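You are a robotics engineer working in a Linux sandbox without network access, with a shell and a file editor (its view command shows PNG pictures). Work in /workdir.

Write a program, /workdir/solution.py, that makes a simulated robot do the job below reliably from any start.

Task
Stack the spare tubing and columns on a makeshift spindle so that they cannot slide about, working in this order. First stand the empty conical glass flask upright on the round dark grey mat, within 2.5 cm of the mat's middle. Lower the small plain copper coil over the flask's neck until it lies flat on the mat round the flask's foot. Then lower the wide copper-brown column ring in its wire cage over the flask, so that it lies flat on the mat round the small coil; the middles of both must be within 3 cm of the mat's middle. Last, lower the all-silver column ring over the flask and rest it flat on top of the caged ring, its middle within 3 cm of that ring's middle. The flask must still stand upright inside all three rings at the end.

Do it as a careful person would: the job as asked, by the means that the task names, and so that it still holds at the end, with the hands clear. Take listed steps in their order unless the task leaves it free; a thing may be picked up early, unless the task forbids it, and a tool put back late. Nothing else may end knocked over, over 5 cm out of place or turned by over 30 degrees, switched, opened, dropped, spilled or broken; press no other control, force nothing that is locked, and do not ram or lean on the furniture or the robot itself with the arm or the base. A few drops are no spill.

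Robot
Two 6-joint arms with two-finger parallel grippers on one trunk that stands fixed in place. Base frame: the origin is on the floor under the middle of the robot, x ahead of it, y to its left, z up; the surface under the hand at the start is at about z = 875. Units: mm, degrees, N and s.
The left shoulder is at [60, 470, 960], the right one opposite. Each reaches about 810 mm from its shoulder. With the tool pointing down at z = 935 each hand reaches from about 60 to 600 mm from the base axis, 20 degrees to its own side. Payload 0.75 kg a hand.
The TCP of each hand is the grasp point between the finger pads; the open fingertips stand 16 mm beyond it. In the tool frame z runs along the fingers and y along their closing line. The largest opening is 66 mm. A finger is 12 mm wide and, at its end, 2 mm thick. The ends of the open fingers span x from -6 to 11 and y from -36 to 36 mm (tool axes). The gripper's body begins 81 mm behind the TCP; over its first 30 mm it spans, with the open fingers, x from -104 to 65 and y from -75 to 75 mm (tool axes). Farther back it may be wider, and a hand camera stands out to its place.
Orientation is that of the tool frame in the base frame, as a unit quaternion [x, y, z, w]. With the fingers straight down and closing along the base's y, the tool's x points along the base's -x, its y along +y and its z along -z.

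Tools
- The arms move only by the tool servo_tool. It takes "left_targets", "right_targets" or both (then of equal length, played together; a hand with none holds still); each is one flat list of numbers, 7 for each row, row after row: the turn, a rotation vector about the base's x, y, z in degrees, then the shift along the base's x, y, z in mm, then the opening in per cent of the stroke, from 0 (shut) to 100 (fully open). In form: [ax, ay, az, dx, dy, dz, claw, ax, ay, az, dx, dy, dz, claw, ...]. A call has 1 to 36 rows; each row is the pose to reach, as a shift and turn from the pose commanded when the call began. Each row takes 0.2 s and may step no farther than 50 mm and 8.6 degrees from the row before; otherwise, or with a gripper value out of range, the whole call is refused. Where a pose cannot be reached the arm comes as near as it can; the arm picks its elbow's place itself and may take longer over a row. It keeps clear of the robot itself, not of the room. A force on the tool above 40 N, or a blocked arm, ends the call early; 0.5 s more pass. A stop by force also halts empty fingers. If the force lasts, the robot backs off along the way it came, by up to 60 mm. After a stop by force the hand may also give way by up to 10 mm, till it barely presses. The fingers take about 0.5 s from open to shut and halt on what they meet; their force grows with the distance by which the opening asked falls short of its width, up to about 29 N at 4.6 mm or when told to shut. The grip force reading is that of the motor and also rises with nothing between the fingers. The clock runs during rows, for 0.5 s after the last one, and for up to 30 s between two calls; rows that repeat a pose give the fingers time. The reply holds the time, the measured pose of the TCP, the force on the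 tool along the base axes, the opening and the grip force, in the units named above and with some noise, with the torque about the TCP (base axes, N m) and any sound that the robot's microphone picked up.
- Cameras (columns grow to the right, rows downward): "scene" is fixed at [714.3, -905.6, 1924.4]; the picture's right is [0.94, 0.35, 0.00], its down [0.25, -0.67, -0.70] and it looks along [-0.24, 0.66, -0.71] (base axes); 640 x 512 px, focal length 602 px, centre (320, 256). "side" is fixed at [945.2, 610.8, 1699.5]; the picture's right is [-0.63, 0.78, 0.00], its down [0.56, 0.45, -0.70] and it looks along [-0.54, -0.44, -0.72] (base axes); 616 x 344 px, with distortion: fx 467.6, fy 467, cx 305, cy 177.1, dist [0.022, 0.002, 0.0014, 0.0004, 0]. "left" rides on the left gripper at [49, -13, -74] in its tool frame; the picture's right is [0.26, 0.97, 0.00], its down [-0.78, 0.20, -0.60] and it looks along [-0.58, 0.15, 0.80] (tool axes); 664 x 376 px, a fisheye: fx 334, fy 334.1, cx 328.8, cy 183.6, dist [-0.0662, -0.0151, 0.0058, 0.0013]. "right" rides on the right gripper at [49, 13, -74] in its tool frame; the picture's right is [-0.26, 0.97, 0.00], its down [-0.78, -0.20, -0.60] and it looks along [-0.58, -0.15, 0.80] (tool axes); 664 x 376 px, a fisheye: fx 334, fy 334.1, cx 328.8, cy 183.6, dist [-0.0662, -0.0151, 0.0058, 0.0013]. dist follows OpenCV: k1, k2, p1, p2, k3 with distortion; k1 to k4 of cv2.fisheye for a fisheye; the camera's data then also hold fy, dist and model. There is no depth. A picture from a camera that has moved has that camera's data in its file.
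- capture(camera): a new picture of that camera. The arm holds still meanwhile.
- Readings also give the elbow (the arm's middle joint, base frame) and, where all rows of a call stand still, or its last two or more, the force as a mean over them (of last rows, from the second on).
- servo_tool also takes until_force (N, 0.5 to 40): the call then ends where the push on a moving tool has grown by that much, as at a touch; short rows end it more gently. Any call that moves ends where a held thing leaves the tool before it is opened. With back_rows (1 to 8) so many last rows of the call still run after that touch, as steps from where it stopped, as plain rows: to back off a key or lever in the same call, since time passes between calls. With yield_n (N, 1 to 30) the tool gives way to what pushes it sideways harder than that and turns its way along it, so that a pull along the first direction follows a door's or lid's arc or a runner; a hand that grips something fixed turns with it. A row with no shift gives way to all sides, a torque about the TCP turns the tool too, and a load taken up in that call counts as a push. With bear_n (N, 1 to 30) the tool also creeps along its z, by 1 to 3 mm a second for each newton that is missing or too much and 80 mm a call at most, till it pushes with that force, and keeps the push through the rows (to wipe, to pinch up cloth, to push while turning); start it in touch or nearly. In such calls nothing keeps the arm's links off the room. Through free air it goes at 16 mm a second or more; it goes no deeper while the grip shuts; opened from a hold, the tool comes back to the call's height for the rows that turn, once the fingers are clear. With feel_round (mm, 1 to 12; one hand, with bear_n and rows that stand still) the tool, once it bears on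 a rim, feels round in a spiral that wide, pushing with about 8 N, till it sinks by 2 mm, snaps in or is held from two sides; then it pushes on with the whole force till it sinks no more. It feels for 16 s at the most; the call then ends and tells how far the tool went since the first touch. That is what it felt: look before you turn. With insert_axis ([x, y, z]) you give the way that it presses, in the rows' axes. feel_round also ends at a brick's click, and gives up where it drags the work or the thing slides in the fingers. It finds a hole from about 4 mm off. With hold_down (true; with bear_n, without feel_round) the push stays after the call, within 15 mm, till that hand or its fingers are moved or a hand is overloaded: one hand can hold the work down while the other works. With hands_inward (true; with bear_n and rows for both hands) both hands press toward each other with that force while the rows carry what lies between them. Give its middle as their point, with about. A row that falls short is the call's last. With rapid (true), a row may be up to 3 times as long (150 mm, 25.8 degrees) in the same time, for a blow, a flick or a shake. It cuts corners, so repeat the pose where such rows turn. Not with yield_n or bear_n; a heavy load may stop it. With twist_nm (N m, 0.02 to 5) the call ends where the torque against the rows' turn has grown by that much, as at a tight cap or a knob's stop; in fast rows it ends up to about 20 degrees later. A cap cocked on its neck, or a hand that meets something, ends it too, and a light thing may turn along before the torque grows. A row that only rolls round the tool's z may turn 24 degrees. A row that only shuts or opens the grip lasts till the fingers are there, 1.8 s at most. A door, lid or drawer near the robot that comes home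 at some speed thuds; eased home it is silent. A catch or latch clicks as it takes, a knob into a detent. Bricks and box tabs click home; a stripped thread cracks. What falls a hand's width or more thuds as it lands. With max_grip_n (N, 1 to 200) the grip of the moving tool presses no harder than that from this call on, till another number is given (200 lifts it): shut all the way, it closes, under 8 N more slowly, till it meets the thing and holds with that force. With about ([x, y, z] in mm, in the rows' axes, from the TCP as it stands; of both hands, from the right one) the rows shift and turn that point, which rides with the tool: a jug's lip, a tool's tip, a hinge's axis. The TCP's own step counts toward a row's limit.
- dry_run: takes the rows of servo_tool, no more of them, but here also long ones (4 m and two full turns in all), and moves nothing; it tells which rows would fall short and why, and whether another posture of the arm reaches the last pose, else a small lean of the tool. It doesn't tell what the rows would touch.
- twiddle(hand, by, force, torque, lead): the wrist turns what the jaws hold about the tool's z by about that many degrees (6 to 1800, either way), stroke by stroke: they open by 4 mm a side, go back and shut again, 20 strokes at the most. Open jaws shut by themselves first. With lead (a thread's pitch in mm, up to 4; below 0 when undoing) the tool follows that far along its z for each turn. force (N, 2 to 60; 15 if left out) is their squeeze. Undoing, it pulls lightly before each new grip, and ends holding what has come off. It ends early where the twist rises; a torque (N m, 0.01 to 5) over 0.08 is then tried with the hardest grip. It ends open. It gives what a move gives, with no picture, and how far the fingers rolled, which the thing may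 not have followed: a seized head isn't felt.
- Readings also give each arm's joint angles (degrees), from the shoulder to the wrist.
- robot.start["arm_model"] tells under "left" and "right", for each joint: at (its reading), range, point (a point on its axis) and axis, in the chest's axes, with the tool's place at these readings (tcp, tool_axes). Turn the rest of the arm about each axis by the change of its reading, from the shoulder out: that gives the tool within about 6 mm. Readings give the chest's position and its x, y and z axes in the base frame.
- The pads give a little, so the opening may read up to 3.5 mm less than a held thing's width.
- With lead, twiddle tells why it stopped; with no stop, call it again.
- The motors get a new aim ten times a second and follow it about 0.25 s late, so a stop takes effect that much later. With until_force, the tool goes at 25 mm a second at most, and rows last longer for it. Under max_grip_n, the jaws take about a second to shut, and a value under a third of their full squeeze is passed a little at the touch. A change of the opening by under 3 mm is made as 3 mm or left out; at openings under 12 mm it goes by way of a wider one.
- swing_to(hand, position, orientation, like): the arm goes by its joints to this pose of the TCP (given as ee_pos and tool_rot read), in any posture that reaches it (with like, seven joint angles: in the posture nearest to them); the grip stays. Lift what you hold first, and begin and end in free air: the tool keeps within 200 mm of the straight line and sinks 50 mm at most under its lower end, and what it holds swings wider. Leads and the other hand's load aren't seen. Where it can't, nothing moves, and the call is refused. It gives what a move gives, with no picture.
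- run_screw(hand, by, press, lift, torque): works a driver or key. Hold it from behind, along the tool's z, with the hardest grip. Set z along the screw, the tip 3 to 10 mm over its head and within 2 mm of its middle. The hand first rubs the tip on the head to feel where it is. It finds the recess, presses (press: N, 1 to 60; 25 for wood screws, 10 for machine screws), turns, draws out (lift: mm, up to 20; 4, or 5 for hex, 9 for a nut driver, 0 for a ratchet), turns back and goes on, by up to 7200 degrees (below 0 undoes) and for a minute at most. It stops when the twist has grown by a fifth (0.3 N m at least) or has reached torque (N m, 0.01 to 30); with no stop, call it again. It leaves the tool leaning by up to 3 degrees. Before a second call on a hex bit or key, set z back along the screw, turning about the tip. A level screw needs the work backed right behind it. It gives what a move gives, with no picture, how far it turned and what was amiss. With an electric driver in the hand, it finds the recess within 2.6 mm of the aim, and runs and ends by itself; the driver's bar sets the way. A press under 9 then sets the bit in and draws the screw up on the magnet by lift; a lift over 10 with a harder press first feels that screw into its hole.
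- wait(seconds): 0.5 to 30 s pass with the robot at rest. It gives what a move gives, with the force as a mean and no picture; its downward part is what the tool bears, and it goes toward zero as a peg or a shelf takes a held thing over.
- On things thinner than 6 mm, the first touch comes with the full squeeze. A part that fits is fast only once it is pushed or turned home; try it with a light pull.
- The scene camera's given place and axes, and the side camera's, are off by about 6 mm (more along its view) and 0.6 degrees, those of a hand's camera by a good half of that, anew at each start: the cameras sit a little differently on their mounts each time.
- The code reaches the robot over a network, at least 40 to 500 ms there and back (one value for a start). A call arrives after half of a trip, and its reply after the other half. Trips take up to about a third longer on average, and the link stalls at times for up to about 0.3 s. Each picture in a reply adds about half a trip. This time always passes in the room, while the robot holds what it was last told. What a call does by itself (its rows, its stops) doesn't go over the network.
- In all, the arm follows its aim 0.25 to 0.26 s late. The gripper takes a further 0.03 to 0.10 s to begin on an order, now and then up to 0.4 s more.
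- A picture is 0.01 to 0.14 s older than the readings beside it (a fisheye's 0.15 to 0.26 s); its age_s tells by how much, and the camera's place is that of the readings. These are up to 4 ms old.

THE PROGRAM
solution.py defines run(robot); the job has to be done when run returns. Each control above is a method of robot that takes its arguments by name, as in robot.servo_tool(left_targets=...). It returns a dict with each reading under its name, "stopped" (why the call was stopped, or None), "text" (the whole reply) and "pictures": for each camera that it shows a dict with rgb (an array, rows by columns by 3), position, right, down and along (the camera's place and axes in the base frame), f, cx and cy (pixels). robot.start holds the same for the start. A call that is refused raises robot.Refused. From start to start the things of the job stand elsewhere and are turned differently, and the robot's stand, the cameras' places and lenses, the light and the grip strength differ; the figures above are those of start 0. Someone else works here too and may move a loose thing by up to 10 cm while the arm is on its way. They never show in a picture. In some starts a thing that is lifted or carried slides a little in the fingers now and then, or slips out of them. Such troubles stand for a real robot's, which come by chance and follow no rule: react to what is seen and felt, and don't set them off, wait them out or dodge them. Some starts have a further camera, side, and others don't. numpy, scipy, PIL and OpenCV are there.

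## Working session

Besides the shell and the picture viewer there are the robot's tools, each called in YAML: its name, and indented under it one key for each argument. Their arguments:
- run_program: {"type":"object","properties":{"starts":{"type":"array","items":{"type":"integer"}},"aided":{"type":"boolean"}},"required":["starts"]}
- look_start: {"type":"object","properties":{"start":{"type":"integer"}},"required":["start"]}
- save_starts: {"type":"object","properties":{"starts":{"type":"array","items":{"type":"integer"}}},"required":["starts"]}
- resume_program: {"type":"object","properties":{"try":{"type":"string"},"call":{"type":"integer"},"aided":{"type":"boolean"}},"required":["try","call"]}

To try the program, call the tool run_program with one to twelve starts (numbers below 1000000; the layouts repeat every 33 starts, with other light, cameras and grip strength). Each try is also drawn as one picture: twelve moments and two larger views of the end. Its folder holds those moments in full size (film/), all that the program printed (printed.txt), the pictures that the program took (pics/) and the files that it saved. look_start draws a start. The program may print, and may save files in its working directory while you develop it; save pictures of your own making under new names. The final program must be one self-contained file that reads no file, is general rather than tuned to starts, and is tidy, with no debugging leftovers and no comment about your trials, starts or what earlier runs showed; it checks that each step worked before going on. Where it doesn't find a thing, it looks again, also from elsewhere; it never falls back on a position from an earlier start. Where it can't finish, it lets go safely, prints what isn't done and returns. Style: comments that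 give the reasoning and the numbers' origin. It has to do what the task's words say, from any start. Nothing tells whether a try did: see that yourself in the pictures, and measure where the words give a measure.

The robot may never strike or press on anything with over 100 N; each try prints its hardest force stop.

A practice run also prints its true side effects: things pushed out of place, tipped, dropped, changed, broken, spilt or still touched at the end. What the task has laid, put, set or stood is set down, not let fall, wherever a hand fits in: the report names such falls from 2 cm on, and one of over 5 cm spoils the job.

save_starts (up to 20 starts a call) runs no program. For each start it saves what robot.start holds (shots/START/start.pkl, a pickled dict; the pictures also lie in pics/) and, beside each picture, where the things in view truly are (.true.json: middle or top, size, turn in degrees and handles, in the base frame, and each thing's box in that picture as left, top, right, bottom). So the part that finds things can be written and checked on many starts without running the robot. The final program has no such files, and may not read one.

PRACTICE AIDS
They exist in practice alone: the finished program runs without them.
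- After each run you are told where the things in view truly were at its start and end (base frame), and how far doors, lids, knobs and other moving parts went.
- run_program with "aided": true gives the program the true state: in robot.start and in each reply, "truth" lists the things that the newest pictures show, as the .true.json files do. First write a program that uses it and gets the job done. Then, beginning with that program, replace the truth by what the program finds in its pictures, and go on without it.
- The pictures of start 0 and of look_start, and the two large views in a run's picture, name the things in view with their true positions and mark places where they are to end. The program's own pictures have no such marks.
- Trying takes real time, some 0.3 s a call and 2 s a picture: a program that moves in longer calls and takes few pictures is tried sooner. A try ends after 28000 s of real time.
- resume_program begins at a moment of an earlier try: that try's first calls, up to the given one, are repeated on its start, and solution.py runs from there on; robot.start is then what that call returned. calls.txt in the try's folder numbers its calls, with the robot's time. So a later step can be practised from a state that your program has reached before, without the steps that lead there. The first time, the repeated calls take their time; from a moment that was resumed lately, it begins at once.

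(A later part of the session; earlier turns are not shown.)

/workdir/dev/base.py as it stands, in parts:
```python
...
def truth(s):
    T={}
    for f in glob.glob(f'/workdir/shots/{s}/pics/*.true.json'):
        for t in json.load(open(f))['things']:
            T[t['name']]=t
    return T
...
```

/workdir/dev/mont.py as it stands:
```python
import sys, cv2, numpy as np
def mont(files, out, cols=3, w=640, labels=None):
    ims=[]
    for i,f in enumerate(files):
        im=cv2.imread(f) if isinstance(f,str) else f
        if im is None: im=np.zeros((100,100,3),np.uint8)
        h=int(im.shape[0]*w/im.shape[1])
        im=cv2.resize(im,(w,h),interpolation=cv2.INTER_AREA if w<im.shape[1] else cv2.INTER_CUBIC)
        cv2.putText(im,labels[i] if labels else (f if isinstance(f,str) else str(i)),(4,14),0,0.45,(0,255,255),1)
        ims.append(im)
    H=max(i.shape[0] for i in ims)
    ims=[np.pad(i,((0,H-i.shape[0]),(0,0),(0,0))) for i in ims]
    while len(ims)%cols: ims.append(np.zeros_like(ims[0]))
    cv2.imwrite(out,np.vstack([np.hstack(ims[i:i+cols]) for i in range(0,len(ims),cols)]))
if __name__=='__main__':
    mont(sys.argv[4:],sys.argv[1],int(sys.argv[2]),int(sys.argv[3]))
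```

run_program:
  starts: [1]
  aided: true

```text
start 1: the program ran to its end; ended at 89 s after 79 calls; force stops 0; side effects: none; picture: runs/006_start1/film.png
truly, at the start (base frame, mm): conical flask middle [473.0, 232.0, 928.0], turned 56.0 degrees; mouse mat middle [390.0, 0.0, 876.0], turned -90.0 degrees; tubing coil middle [330.0, 180.0, 883.0], turned 74.0 degrees; capillary column middle [447.0, 455.0, 892.0], turned -90.0 degrees; packed column middle [399.0, -282.0, 892.0], turned -58.0 degrees; centrifuge tube middle [594.0, 362.0, 938.0], turned -90.0 degrees; crimp cap middle [580.0, -80.0, 958.0], turned -90.0 degrees; centrifuge tube middle [594.0, 258.0, 938.0], turned -90.0 degrees; autosampler vial middle [568.0, 25.0, 896.0], turned -90.0 degrees; crimp cap middle [580.0, -120.0, 958.0], turned -90.0 degrees; headspace vial middle [580.0, -80.0, 918.0], turned -90.0 degrees; autosampler vial middle [568.0, 91.0, 896.0], turned -90.0 degrees; crimp cap middle [580.0, -160.0, 958.0], turned -90.0 degrees; headspace vial middle [580.0, -120.0, 918.0], turned -90.0 degrees; centrifuge tube middle [646.0, 362.0, 938.0], turned -90.0 degrees; autosampler vial middle [568.0, 135.0, 896.0], turned -90.0 degrees
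truly, at the end (base frame, mm): conical flask middle [472.0, 229.0, 928.0], turned 55.0 degrees; mouse mat middle [390.0, 0.0, 876.0], turned -90.0 degrees; tubing coil middle [329.0, 185.0, 883.0], turned 78.0 degrees; capillary column middle [449.0, 453.0, 892.0], turned -91.0 degrees; packed column middle [401.0, -282.0, 892.0], turned -58.0 degrees; centrifuge tube middle [594.0, 258.0, 938.0], turned -90.0 degrees; autosampler vial middle [568.0, 135.0, 896.0], turned -90.0 degrees; centrifuge tube middle [646.0, 258.0, 938.0], turned -90.0 degrees; centrifuge tube middle [594.0, 362.0, 938.0], turned -90.0 degrees; autosampler vial middle [612.0, 135.0, 896.0], turned -90.0 degrees; autosampler vial middle [568.0, 91.0, 896.0], turned -90.0 degrees; tube rack middle [620.0, 310.0, 905.0], turned -90.0 degrees; centrifuge tube middle [646.0, 362.0, 938.0], turned -90.0 degrees; autosampler vial middle [612.0, 91.0, 896.0], turned -90.0 degrees; vial rack middle [590.0, 80.0, 885.0], turned -90.0 degrees; autosampler vial middle [568.0, 25.0, 896.0], turned -90.0 degrees
truly, parts that move: crimping ram slides from 0 (shut) to 45 (open) mm: -0 at the start, -0 to -0 on the way, -0 at the end; vial upper drawer slides from 0 (shut) to 360 (open) mm: 0 at the start, 0 to 0 on the way, 0 at the end; vortex mixer speed dial turns from 0 (shut) to 240 (open) degrees: 0 at the start, 0 to 0 on the way, 0 at the end; sample prep upper drawer slides from 0 (shut) to 360 (open) mm: 0 at the start, 0 to 0 on the way, 0 at the end; crimping press lever turns from 0 (shut) to 65 (open) degrees: -0 at the start, -0 to -0 on the way, -0 at the end
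 [ 7.3  0.2 37.2]
l to [473.5 231.5 965.9] err [-0.8 -0.1 -1.9] [ 0.3 -0.1  0.3] bias [ 0.1 -1.6  0.1 -0.2 -0.2  0.3] F [-2.2, 2.3, 1.9] w 28.7 12.1 None t 5.5/3.5
    {'name': 'conical flask', 'centre': [472.0, 230.0, 928.0], 'size': [62.0, 62.0, 106.0], 'yaw': 56.0, 'tilt': 0, 'foot_top_z': [875.0, 981.0]} in tool [ 6.2 -1.7 35.5]
l to [473. 232. 997.] err [-0.2 -2.2 -3.9] [ 0.3  0.4 -0.1] bias [ 0.3 -2.2  0.4 -0.3 -0.4  0.5] F [-0.5, 0.1, -9.4] w 28.7 13.1 None t 5.4/1.7
    {'name': 'conical flask', 'centre': [472.0, 229.0, 957.0], 'size': [62.0, 62.0, 106.0], 'yaw': 55.0, 'tilt': 0, 'foot_top_z': [904.0, 1011.0]} in tool [ 6.2 -1.1 35.6]
l to [473. 232. 957.] err [ 0.  -2.3 36.2] [ 0.1  0.2 -0.1] bias [ 0.6 -1.2  6.  -0.3 -7.2  0.6] F [-1.7, 1.5, -3.3] w 28.7 12.4 stopped in row 1 (left hand): the force on the tool changed by as much as was asked; the commanded pose now lies on the row's line, as far along as the tool got t 2.9/2.1
    {'name': 'conical flask', 'centre': [472.0, 229.0, 957.0], 'size': [62.0, 62.0, 106.0], 'yaw': 55.0, 'tilt': 0, 'foot_top_z': [904.0, 1010.0]} in tool [ 6.6 -1.1 35.6]
clock: 86.5
left_ee_pos: [473.0, 229.7, 993.2]
left_tool_rot: [0.259, 0.962, -0.022, 0.082]
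left_force: [-1.7, 1.5, -3.3]
left_wrist_torque: [-0.09, -0.18, -0.03]
left_width: 28.7
left_grasp_force: 12.4
left_joint angles: [30.2, 17.4, 0.0, 80.0, 0.0, 72.9, -0.1]
left_elbow: [187.1, 396.0, 1229.1]
right_ee_pos: [319.8, -280.1, 1075.1]
right_tool_rot: [-0.706, 0.708, -0.001, 0.008]
right_force: [1.1, 0.7, 1.8]
right_wrist_torque: [-0.15, 0.08, 0.0]
right_width: 30.1
right_grasp_force: 0.0
right_joint angles: [36.1, -7.7, 0.0, 95.9, 0.1, 91.0, -53.8]
right_elbow: [75.0, -459.0, 1264.8]
left joints allow a turn about the tool's z of: [170.0, -170.0]
chest position: [0.0, 0.1, 960.1]
chest axes: [[1.0, 0.0, 0.0], [0.0, 1.0, 0.0], [0.0, 0.0, 1.0]]
stopped in row 1 (left hand): the force on the tool changed by as much as was asked; the commanded pose now lies on the row's line, as far along as the tool got
l to [473.  229.7 993.2] err [-0.9  0.6  0.4] [ 0.2  0.2 -0.1] bias [ 0.6 -1.2  6.1 -0.4 -7.6  0.5] F [-8.3, 5.1, -5.3] w 59.5 0.1 None t 2.7/1.5
    {'name': 'conical flask', 'centre': [472.0, 229.0, 928.0], 'size': [62.0, 62.0, 106.0], 'yaw': 55.0, 'tilt': 0, 'foot_top_z': [875.0, 981.0]} in tool [10.3 -1.3 64.8]
l to [ 473.  232. 1047.] err [ 6.  -5.3  9.5] [-0.9 -0.9 -0.2] bias [ 0.7 -2.1  9.1 -0.1 -8.4  0.4] F [-1.0, -0.3, -7.8] w 59.5 0.1 None t 2.9/1.2
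```

```bash
cd /workdir; sed -e "s/'name': //; s/'size': \[[^]]*\], //" runs/006_start1/printed.txt | head -92 | cut -c1-190; python3 dev/mont.py dev/m2.png 4 500 $(ls runs/006_start1/pics/*.png | sed -n '5,$p' | grep -v side)
```

```text
l to [ 373.  455. 1035.] err [ 0.7  1.2 -1.3] [ 0.1 -0.2 -0.3] bias [-0.  -0.7 -0.4 -0.1  0.1 -0. ] F [11.1, -2.2, 4.1] w 39.9 0.0 None t 4.5/2.8
l to [373. 455. 955.] err [1.8 0.3 1.7] [-0.   0.3  0.2] bias [-0.1 -1.1  0.5 -0.1 -0.6  0.1] F [0.9, 1.0, 5.5] w 39.9 0.0 None t 2.7/1.3
l to [373. 455. 955.] err [-0.4 -0.3 -0.9] [-0.1  0.1  0.2] bias [-0.1 -1.1  0.3 -0.  -0.5  0.2] F [13.2, 1.0, 1.9] w 39.9 0.1 None t 1.5/0.9
l to [373. 455. 905.] err [-1.9 -0.4 -0.7] [-0.2 -0.  -0.3] bias [-0.1 -0.9 -0.1  0.2 -0.3 -0.2] F [1.5, 1.0, 5.8] w 39.9 0.0 None t 2.5/1.8
l to [373. 455. 905.] err [-0.4 -0.3 -1.6] [0.2 0.  0.1] bias [ 0.  -1.  -0.4 -0.   0.   0.1] F [-10.4, 1.5, -1.4] w 39.9 0.0 None t 1.7/1.1
    {'capillary column', 'centre': [447.0, 455.0, 892.0], 'yaw': -90.0, 'tilt': 0, 'foot_top_z': [875.0, 909.0]} in tool [ 0.2 74.4 11.4]
l to [372.6 454.7 903.4] err [ 0.9 -0.4  0.3] [ 0.1 -0.1 -0. ] bias [ 0.1 -1.  -0.2 -0.1  0.   0.3] F [-8.2, -0.1, 0.2] w 14.3 33.4 None t 3.3/2.1
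    {'capillary column', 'centre': [449.0, 453.0, 892.0], 'yaw': -91.0, 'tilt': 0, 'foot_top_z': [875.0, 910.0]} in tool [-1.5 75.5 11.8]
l to [373. 455. 945.] err [-0.9 -0.2  0.1] [-0.2 -0.3 -0. ] bias [ 0.1 -0.7 -0.6  0.   0.4  0.2] F [0.6, -1.8, -9.2] w 14.3 33.2 None t 3.2/1.6
    {'capillary column', 'centre': [448.0, 453.0, 934.0], 'yaw': -91.0, 'tilt': 1, 'foot_top_z': [916.0, 953.0]} in tool [-1.8 75.8 11.5]
l to [ 373.  455. 1035.] err [-0.1  0.8  2. ] [ 0.1  0.4 -0.1] bias [-0.  -0.9 -0.  -0.  -0.4 -0. ] F [1.0, 1.0, -8.2] w 14.3 32.6 None t 3.8/2.2
    {'capillary column', 'centre': [448.0, 453.0, 1025.0], 'yaw': -92.0, 'tilt': 0, 'foot_top_z': [1007.0, 1043.0]} in tool [-2.7 75.2 11.5]
l to [373. 455. 920.] err [1.1 1.3 1.7] [ 0.2  0.2 -0.2] bias [-0.2 -1.   0.5 -0.2 -1.  -0.2] F [1.4, 1.0, 5.9] w 14.3 32.9 None t 4.4/2.1
    {'capillary column', 'centre': [450.0, 454.0, 910.0], 'yaw': -92.0, 'tilt': 0, 'foot_top_z': [893.0, 927.0]} in tool [-2.1 75.9 11.5]
l to [373. 455. 913.] err [ 0.1  0.  -1. ] [-0.1  0.2  0.3] bias [-0.2 -1.3  0.6 -0.1 -1.1 -0. ] F [0.9, 1.0, 5.5] w 14.3 32.8 None t 2.2/0.9
    {'capillary column', 'centre': [448.0, 453.0, 900.0], 'yaw': -91.0, 'tilt': 0, 'foot_top_z': [882.0, 918.0]} in tool [-2.4 74.9 11.7]
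l to [373. 455. 909.] err [-1.5 -0.9 -1.8] [-0.1 -0.1  0.2] bias [-0.1 -1.1  0.  -0.  -0.6  0.2] F [1.2, 1.4, 5.2] w 14.3 32.5 None t 2.2/0.9
    {'capillary column', 'centre': [447.0, 452.0, 896.0], 'yaw': -91.0, 'tilt': 0, 'foot_top_z': [878.0, 914.0]} in tool [-2.3 75.5 11.3]
l to [373. 455. 905.] err [ 0.3 -1.2  0.1] [-0.2 -0.3 -0.4] bias [ 0.  -1.  -0.1  0.2 -0.2 -0.2] F [-6.1, -0.6, 1.4] w 14.3 32.6 None t 2.2/0.9
    {'capillary column', 'centre': [449.0, 451.0, 894.0], 'yaw': -92.0, 'tilt': 1, 'foot_top_z': [876.0, 912.0]} in tool [-2.2 75.7 11.5]
l to [373. 455. 901.] err [ 0.6 -0.3  2.9] [ 0.1 -0.2 -0. ] bias [ 0.1 -0.7  0.1  0.  -0.5  0. ] F [0.3, -1.1, 10.4] w 14.3 33.0 None t 2.2/1.0
    {'capillary column', 'centre': [449.0, 453.0, 893.0], 'yaw': -91.0, 'tilt': 0, 'foot_top_z': [875.0, 910.0]} in tool [-1.7 75.4 11.2]
l to [373.6 454.7 903.9] err [-1.3  0.2 -2.1] [0.1 0.2 0. ] bias [ 0.2 -0.8 -0.2 -0.  -0.4  0.1] F [1.6, -0.1, 7.0] w 29.4 0.1 None t 3.5/1.5
    {'capillary column', 'centre': [449.0, 453.0, 892.0], 'yaw': -91.0, 'tilt': 0, 'foot_top_z': [875.0, 909.0]} in tool [-1.9 76.7  9.8]
l to [ 373.  455. 1075.] err [ 2.   1.2 -1. ] [ 0.2 -0.5 -0. ] bias [ 0.  -0.8 -0.3 -0.2  0.3 -0.1] F [0.8, 0.8, -7.8] w 29.4 0.0 None t 3.4/1.9
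l to [ 281.1  197.8 1027. ] err [-3.6  2.3  0.9] [0.5 0.5 0.3] bias [ 0.2 -0.5 -0.5 -0.2 -0.5  0.4] F [-7.4, 8.3, -4.6] w 39.2 0.1 None t 4.8/2.7
l to [281.1 197.8 947. ] err [ 1.3 -3.3 -0.9] [-0.1  0.1  0. ] bias [ 0.3 -1.2  0.1 -0.  -0.5  0.5] F [-0.2, -1.8, 4.6] w 39.2 0.0 None t 3.3/1.3
l to [281.1 197.8 947. ] err [ 0.8  0.3 -1. ] [-0.2  0.  -0.4] bias [ 0.1 -1.2 -0.   0.1 -0.2 -0.1] F [7.2, -11.5, 0.1] w 39.2 0.0 None t 2.1/1.0
l to [281.1 197.8 897. ] err [-0.4  2.3  0.9] [-0.3 -0.1 -0.1] bias [-0.1 -0.6 -0.7  0.3  0.2 -0.5] F [2.0, -2.0, 6.1] w 39.2 0.0 None t 3.0/1.8
l to [281.1 197.8 897. ] err [ 0.6  0.1 -1.2] [0.4 0.  0.4] bias [-0.1 -1.  -0.5 -0.  -0.   0. ] F [-5.6, 10.5, -1.6] w 39.2 0.1 None t 1.6/0.9
    {'tubing coil', 'centre': [330.0, 180.0, 883.0], 'yaw': 74.0, 'tilt': 0, 'foot_top_z': [875.0, 890.0]} in tool [-0.7 51.5 12.7]
l to [281.7 197.9 895.8] err [ 0.  -0.7  0.3] [-0.  -0.2 -0. ] bias [ 0.1 -0.9 -0.4 -0.2  0.   0.2] F [-2.0, 3.8, 2.6] w 8.4 33.1 None t 3.9/2.1
    {'tubing coil', 'centre': [329.0, 184.0, 883.0], 'yaw': 78.0, 'tilt': 0, 'foot_top_z': [875.0, 891.0]} in tool [ 3.4 49.  13.1]
l to [281.1 197.8 937. ] err [ 0.3  0.3 -1.8] [ 0.2  0.3 -0.1] bias [-0.  -1.3 -0.4 -0.1 -0.  -0. ] F [-0.5, 0.0, -9.8] w 8.4 33.1 None t 4.0/1.6
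    {'tubing coil', 'centre': [328.0, 184.0, 922.0], 'yaw': 77.0, 'tilt': 0, 'foot_top_z': [914.0, 930.0]} in tool [ 2.8 48.7 12.9]
l to [ 281.1  197.8 1027. ] err [ 0.7  0.8 -0.4] [-0.2  0.   0. ] bias [-0.3 -1.2 -0.6  0.1  0.2 -0.2] F [0.0, -1.5, -8.4] w 8.4 33.0 None t 4.0/2.2
    {'tubing coil', 'centre': [328.0, 184.0, 1014.0], 'yaw': 77.0, 'tilt': 1, 'foot_top_z': [1005.0, 1023.0]} in tool [ 2.1 48.4 12.6]
l to [281.1 197.8 912. ] err [-1.6 -1.2  2.1] [-0.1 -0.1  0. ] bias [ 0.  -0.9 -0.5  0.1 -0.1  0.1] F [2.1, -0.7, 5.0] w 8.4 33.3 None t 4.5/2.1
    {'tubing coil', 'centre': [326.0, 183.0, 902.0], 'yaw': 78.0, 'tilt': 1, 'foot_top_z': [893.0, 911.0]} in tool [ 3.1 48.3 12.2]
l to [281.1 197.8 905. ] err [-0.3  0.2 -0.8] [ 0.2  0.1 -0.4] bias [ 0.1 -1.  -0.4  0.1 -0.2 -0.2] F [0.1, -1.6, 4.5] w 8.4 33.6 None t 2.2/0.9
    {'tubing coil', 'centre': [328.0, 184.0, 892.0], 'yaw': 77.0, 'tilt': 1, 'foot_top_z': [883.0, 900.0]} in tool [ 3.3 49.2 12. ]
l to [281.1 197.8 901. ] err [-0.  -0.2 -0.5] [ 0.   0.  -0.1] bias [ 0.1 -1.1 -0.5  0.1 -0.1 -0.3] F [1.4, -2.5, 4.5] w 8.4 33.1 None t 2.6/1.0
    {'tubing coil', 'centre': [328.0, 184.0, 888.0], 'yaw': 78.0, 'tilt': 1, 'foot_top_z': [879.0, 897.0]} in tool [ 3.4 48.7 12.5]
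l to [281.1 197.8 897. ] err [1.1 0.4 1.1] [0.  0.2 0.2] bias [-0.1 -1.1 -0.2  0.2 -0.5 -0.4] F [-0.6, -1.3, 4.9] w 8.4 32.6 None t 2.7/0.9
    {'tubing coil', 'centre': [329.0, 185.0, 885.0], 'yaw': 78.0, 'tilt': 1, 'foot_top_z': [877.0, 894.0]} in tool [ 3.4 48.5 13. ]
l to [281.1 197.8 893. ] err [1.1 0.7 2.9] [-0.1 -0.1  0.4] bias [-0.4 -0.8 -0.   0.2 -0.9 -0.2] F [3.9, -1.2, 17.6] w 8.4 32.7 None t 2.6/0.9
    {'tubing coil', 'centre': [329.0, 185.0, 883.0], 'yaw': 78.0, 'tilt': 1, 'foot_top_z': [875.0, 892.0]} in tool [ 3.  48.6 13. ]
l to [282.2 198.5 895.9] err [ 0.  -0.2  0.1] [-0.1 -0.1 -0. ] bias [-0.3 -0.7 -0.1  0.2 -0.8 -0.2] F [-0.8, 1.6, -1.3] w 29.4 0.1 None t 5.6/2.4
    {'tubing coil', 'centre': [329.0, 185.0, 883.0], 'yaw': 78.0, 'tilt': 0, 'foot_top_z': [875.0, 890.0]} in tool [ 3.2 48.5 13.2]
l to [ 281.1  197.8 1067. ] err [-0.2 -1.4 -4.6] [-0.3 -0.2  0. ] bias [-0.2 -0.7 -1.   0.2  0.5  0. ] F [1.6, -1.2, -8.2] w 29.4 0.0 None t 3.8/1.9
r to [ 320. -282. 1033.] err [ 0.8 -1.5 -0.5] [-0.2 -0.1  0.2] bias [ 0.1 -0.9 -0.1  0.1 -0.2 -0. ] F [11.2, 6.4, 5.2] w 39.9 0.0 None t 3.2/49.8
r to [ 320. -282.  953.] err [-2.4  0.3 -0.1] [0.1 0.1 0.3] bias [-0.1 -0.6 -0.5  0.  -0.2  0.1] F [2.0, -1.4, 5.4] w 39.9 0.0 None t 3.2/1.4
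r to [ 320. -282.  953.] err [ 0.8  1.4 -1.5] [-0.  -0.2  0. ] bias [-0.3 -0.9 -0.5  0.1  0.2 -0.1] F [-8.1, -4.5, -2.8] w 39.9 0.0 None t 1.8/1.0
r to [ 320. -282.  903.] err [ 1.9 -0.3  0.5] [-0.2  0.  -0.4] bias [-0.1 -1.2 -0.1  0.3 -0.1 -0.4] F [0.7, 1.4, 5.1] w 39.9 0.1 None t 2.9/1.8
r to [ 320. -282.  903.] err [-0.2  0.1 -0.7] [0.2 0.3 0.2] bias [ 0.  -1.3 -0.  -0.1 -0.1  0.1] F [10.4, 8.1, -1.6] w 39.9 0.0 None t 1.7/0.9
    {'packed column', 'centre': [399.0, -282.0, 892.0], 'yaw': -58.0, 'tilt': 0, 'foot_top_z': [875.0, 909.0]} in tool [  0.4 -79.3   9.9]
r to [ 319.8 -281.9  902.3] err [-1.  -0.1  0.3] [ 0.1 -0.1 -0. ] bias [-0.1 -1.1 -0.3 -0.1  0.   0. ] F [10.2, 8.0, -0.6] w 8.0 32.7 None t 4.0/2.1
    {'packed column', 'centre': [400.0, -282.0, 892.0], 'yaw': -58.0, 'tilt': 0, 'foot_top_z': [875.0, 909.0]} in tool [  0.3 -81.2  10.3]
r to [ 320. -282.  943.] err [-0.1 -0.1  0.2] [0.2 0.1 0.2] bias [ 0.1 -1.  -0.3 -0.4  0.1  0.5] F [0.8, 1.8, -9.1] w 8.0 32.9 None t 4.7/1.7
    {'packed column', 'centre': [401.0, -283.0, 933.0], 'yaw': -58.0, 'tilt': 0, 'foot_top_z': [915.0, 951.0]} in tool [  1.2 -81.1  10.1]
r to [ 320. -282. 1033.] err [-2.7 -0.4 -2.4] [-0.1 -0.6 -0.3] bias [-0.4 -0.3 -1.5  0.   1.  -0.4] F [2.2, 0.4, -7.9] w 8.0 32.8 None t 4.2/2.1
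    {'packed column', 'centre': [399.0, -286.0, 1022.0], 'yaw': -59.0, 'tilt': 1, 'foot_top_z': [1002.0, 1042.0]} in tool [  3.1 -81.6   9.4]
r to [ 320. -282.  918.] err [3.3 1.8 3.1] [-0.5  0.5 -0.2] bias [-0.4 -1.1  0.1  0.1 -0.6 -0.6] F [0.3, 1.2, 5.5] w 8.0 32.9 None t 5.0/2.1
    {'packed column', 'centre': [405.0, -281.0, 910.0], 'yaw': -58.0, 'tilt': 1, 'foot_top_z': [892.0, 929.0]} in tool [  0.5 -81.8  10.4]
r to [ 320. -282.  911.] err [ 1.2 -0.6 -1.7] [0.  0.  0.4] bias [-0.2 -1.4  0.1  0.1 -0.2  0. ] F [1.3, 1.3, 6.0] w 8.0 32.9 None t 2.2/0.9
    {'packed column', 'centre': [402.0, -282.0, 900.0], 'yaw': -58.0, 'tilt': 1, 'foot_top_z': [881.0, 918.0]} in tool [ -0.  -80.8   9.3]
r to [ 320. -282.  907.] err [-0.5 -0.9 -0.9] [ 0.   0.  -0.1] bias [-0.1 -1.3 -0.2  0.1 -0.   0. ] F [1.6, -0.3, 4.8] w 8.0 33.0 None t 2.7/0.9
    {'packed column', 'centre': [401.0, -283.0, 896.0], 'yaw': -58.0, 'tilt': 1, 'foot_top_z': [878.0, 915.0]} in tool [ -0.  -81.5  10.1]
r to [ 320. -282.  903.] err [-0.8 -1.1  1.1] [ 0.1 -0.1 -0.1] bias [ 0.  -0.9 -0.5  0.1 -0.1  0. ] F [1.3, -0.5, 6.2] w 8.0 33.1 None t 2.6/1.0
    {'packed column', 'centre': [400.0, -283.0, 894.0], 'yaw': -58.0, 'tilt': 1, 'foot_top_z': [876.0, 913.0]} in tool [ -0.2 -80.8  10.2]
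r to [ 320. -282.  899.] err [-0.1 -0.3  3.5] [ 0.2 -0.3 -0.2] bias [ 0.  -0.3 -0.5  0.2 -0.3 -0.2] F [0.2, -1.4, 15.6] w 8.0 32.6 None t 2.9/0.9
    {'packed column', 'centre': [401.0, -282.0, 893.0], 'yaw': -58.0, 'tilt': 1, 'foot_top_z': [875.0, 912.0]} in tool [ -0.5 -81.   10. ]
r to [ 319.9 -282.3  902.5] err [ 0.1  0.  -3.6] [-0.2  0.3 -0. ] bias [ 0.1 -0.9 -0.5  0.1 -0.  -0.1] F [1.4, -0.6, 5.8] w 30.1 0.1 None t 3.6/1.6
    {'packed column', 'centre': [401.0, -282.0, 892.0], 'yaw': -58.0, 'tilt': 0, 'foot_top_z': [875.0, 909.0]} in tool [ -0.5 -81.    6.9]
r to [ 320. -282. 1073.] err [-0.4  1.  -2.3] [ 0.3 -0.3 -0.2] bias [-0.1 -0.6 -1.2  0.   0.9 -0.4] F [2.2, -0.4, -6.5] w 30.1 0.1 None t 3.3/1.9
l to [ 473.  232. 1057.] err [ 0.9 -2.1 -1.1] [ 0.5  0.1 -0.7] bias [ 0.1 -1.3 -0.2 -0.1 -0.  -0.4] F [-14.5, 8.1, -8.6] w 59.1 0.0 None t 5.4/25.3
l to [ 473.  232. 1012.] err [ 0.5  1.1 -1.1] [0.4 0.4 0.5] bias [ 0.1 -1.7  0.2 -0.3 -0.6  0. ] F [16.3, -11.1, 4.0] w 59.1 0.1 None t 2.3/1.1
l to [473. 232. 967.] err [ 0.9 -0.1  4.2] [-0.6 -0.2  0. ] bias [-0.2 -1.4  0.5  0.2 -0.8 -0.2] F [1.7, -2.1, 5.6] w 59.1 0.0 None t 2.5/1.7
l to [473. 232. 967.] err [ 0.5 -0.5 -1.1] [-0.1 -0.1 -0. ] bias [-0.2 -1.5  0.5  0.2 -0.5 -0.3] F [1.6, -0.6, 5.6] w 59.1 0.1 None t 1.6/0.9
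    {'conical flask', 'centre': [473.0, 232.0, 928.0], 'yaw': 56.0, 'tilt': 0, 'foot_top_z': [875.0, 981.0]} in tool [ 7.3  0.2 37.2]
l to [473.5 231.5 965.9] err [-0.8 -0.1 -1.9] [ 0.3 -0.1  0.3] bias [ 0.1 -1.6  0.1 -0.2 -0.2  0.3] F [-2.2, 2.3, 1.9] w 28.7 12.1 None t 5.5/3.5
    {'conical flask', 'centre': [472.0, 230.0, 928.0], 'yaw': 56.0, 'tilt': 0, 'foot_top_z': [875.0, 981.0]} in tool [ 6.2 -1.7 35.5]
l to [473. 232. 997.] err [-0.2 -2.2 -3.9] [ 0.3  0.4 -0.1] bias [ 0.3 -2.2  0.4 -0.3 -0.4  0.5] F [-0.5, 0.1, -9.4] w 28.7 13.1 None t 5.4/1.7
    {'conical flask', 'centre': [472.0, 229.0, 957.0], 'yaw': 55.0, 'tilt': 0, 'foot_top_z': [904.0, 1011.0]} in tool [ 6.2 -1.1 35.6]
l to [473. 232. 957.] err [ 0.  -2.3 36.2] [ 0.1  0.2 -0.1] bias [ 0.6 -1.2  6.  -0.3 -7.2  0.6] F [-1.7, 1.5, -3.3] w 28.7 12.4 stopped in row 1 (left hand): the force on the tool changed b
    {'conical flask', 'centre': [472.0, 229.0, 957.0], 'yaw': 55.0, 'tilt': 0, 'foot_top_z': [904.0, 1010.0]} in tool [ 6.6 -1.1 35.6]
clock: 86.5
left_ee_pos: [473.0, 229.7, 993.2]
left_tool_rot: [0.259, 0.962, -0.022, 0.082]
left_force: [-1.7, 1.5, -3.3]
left_wrist_torque: [-0.09, -0.18, -0.03]
left_width: 28.7
```

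View /workdir/dev/m2.png

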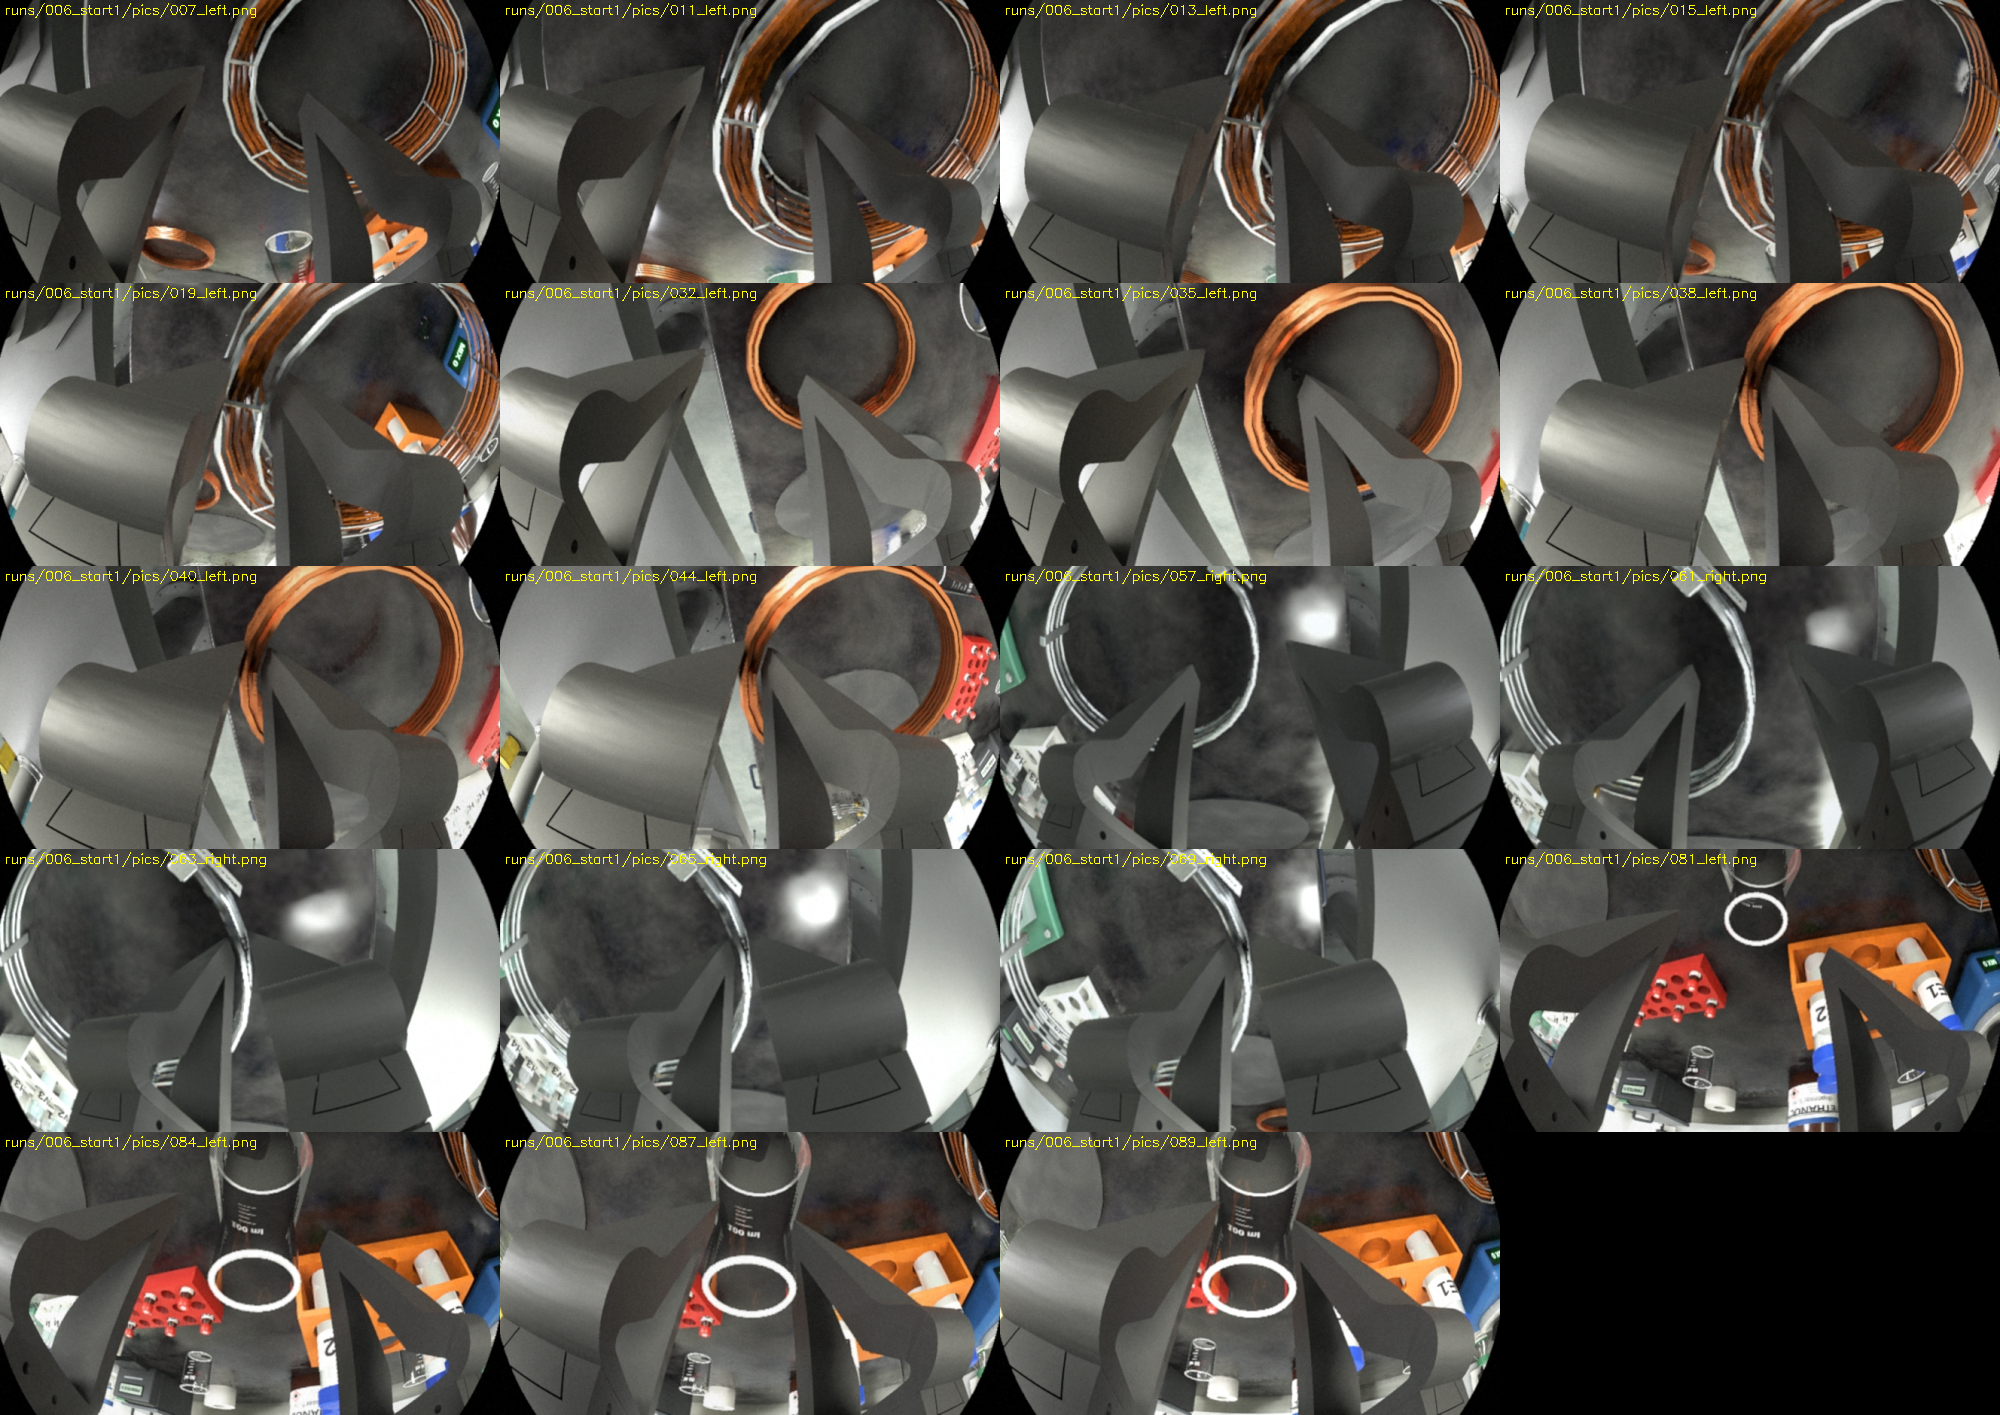

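```bash
cd /workdir; python3 - <<'E'
import sys; sys.path.insert(0,'dev')
from base import *
from mont import mont
ims=[]
def crop(f,x0,y0,x1,y1): return cv2.imread(f)[y0:y1,x0:x1]
ims=[crop('runs/006_start1/pics/057_right.png',20,0,400,300),crop('runs/004_start0/pics/032_right.png',20,0,400,300)]
for s in (10,19,34):
    ims.append(crop(f'shots/{s}/pics/000_right.png',300,0,664,287))
T=truth(7);b=[t for t in json.load(open('shots/7/pics/000_scene.true.json'))['things'] if t['name']=='packed column'][0]['box']
ims.append(crop('shots/7/pics/000_scene.png',b[0]-20,b[1]-10,b[2]+20,b[3]+10))
mont(ims,'dev/m1.png',3,660)
E
```

```text
(no output)
```

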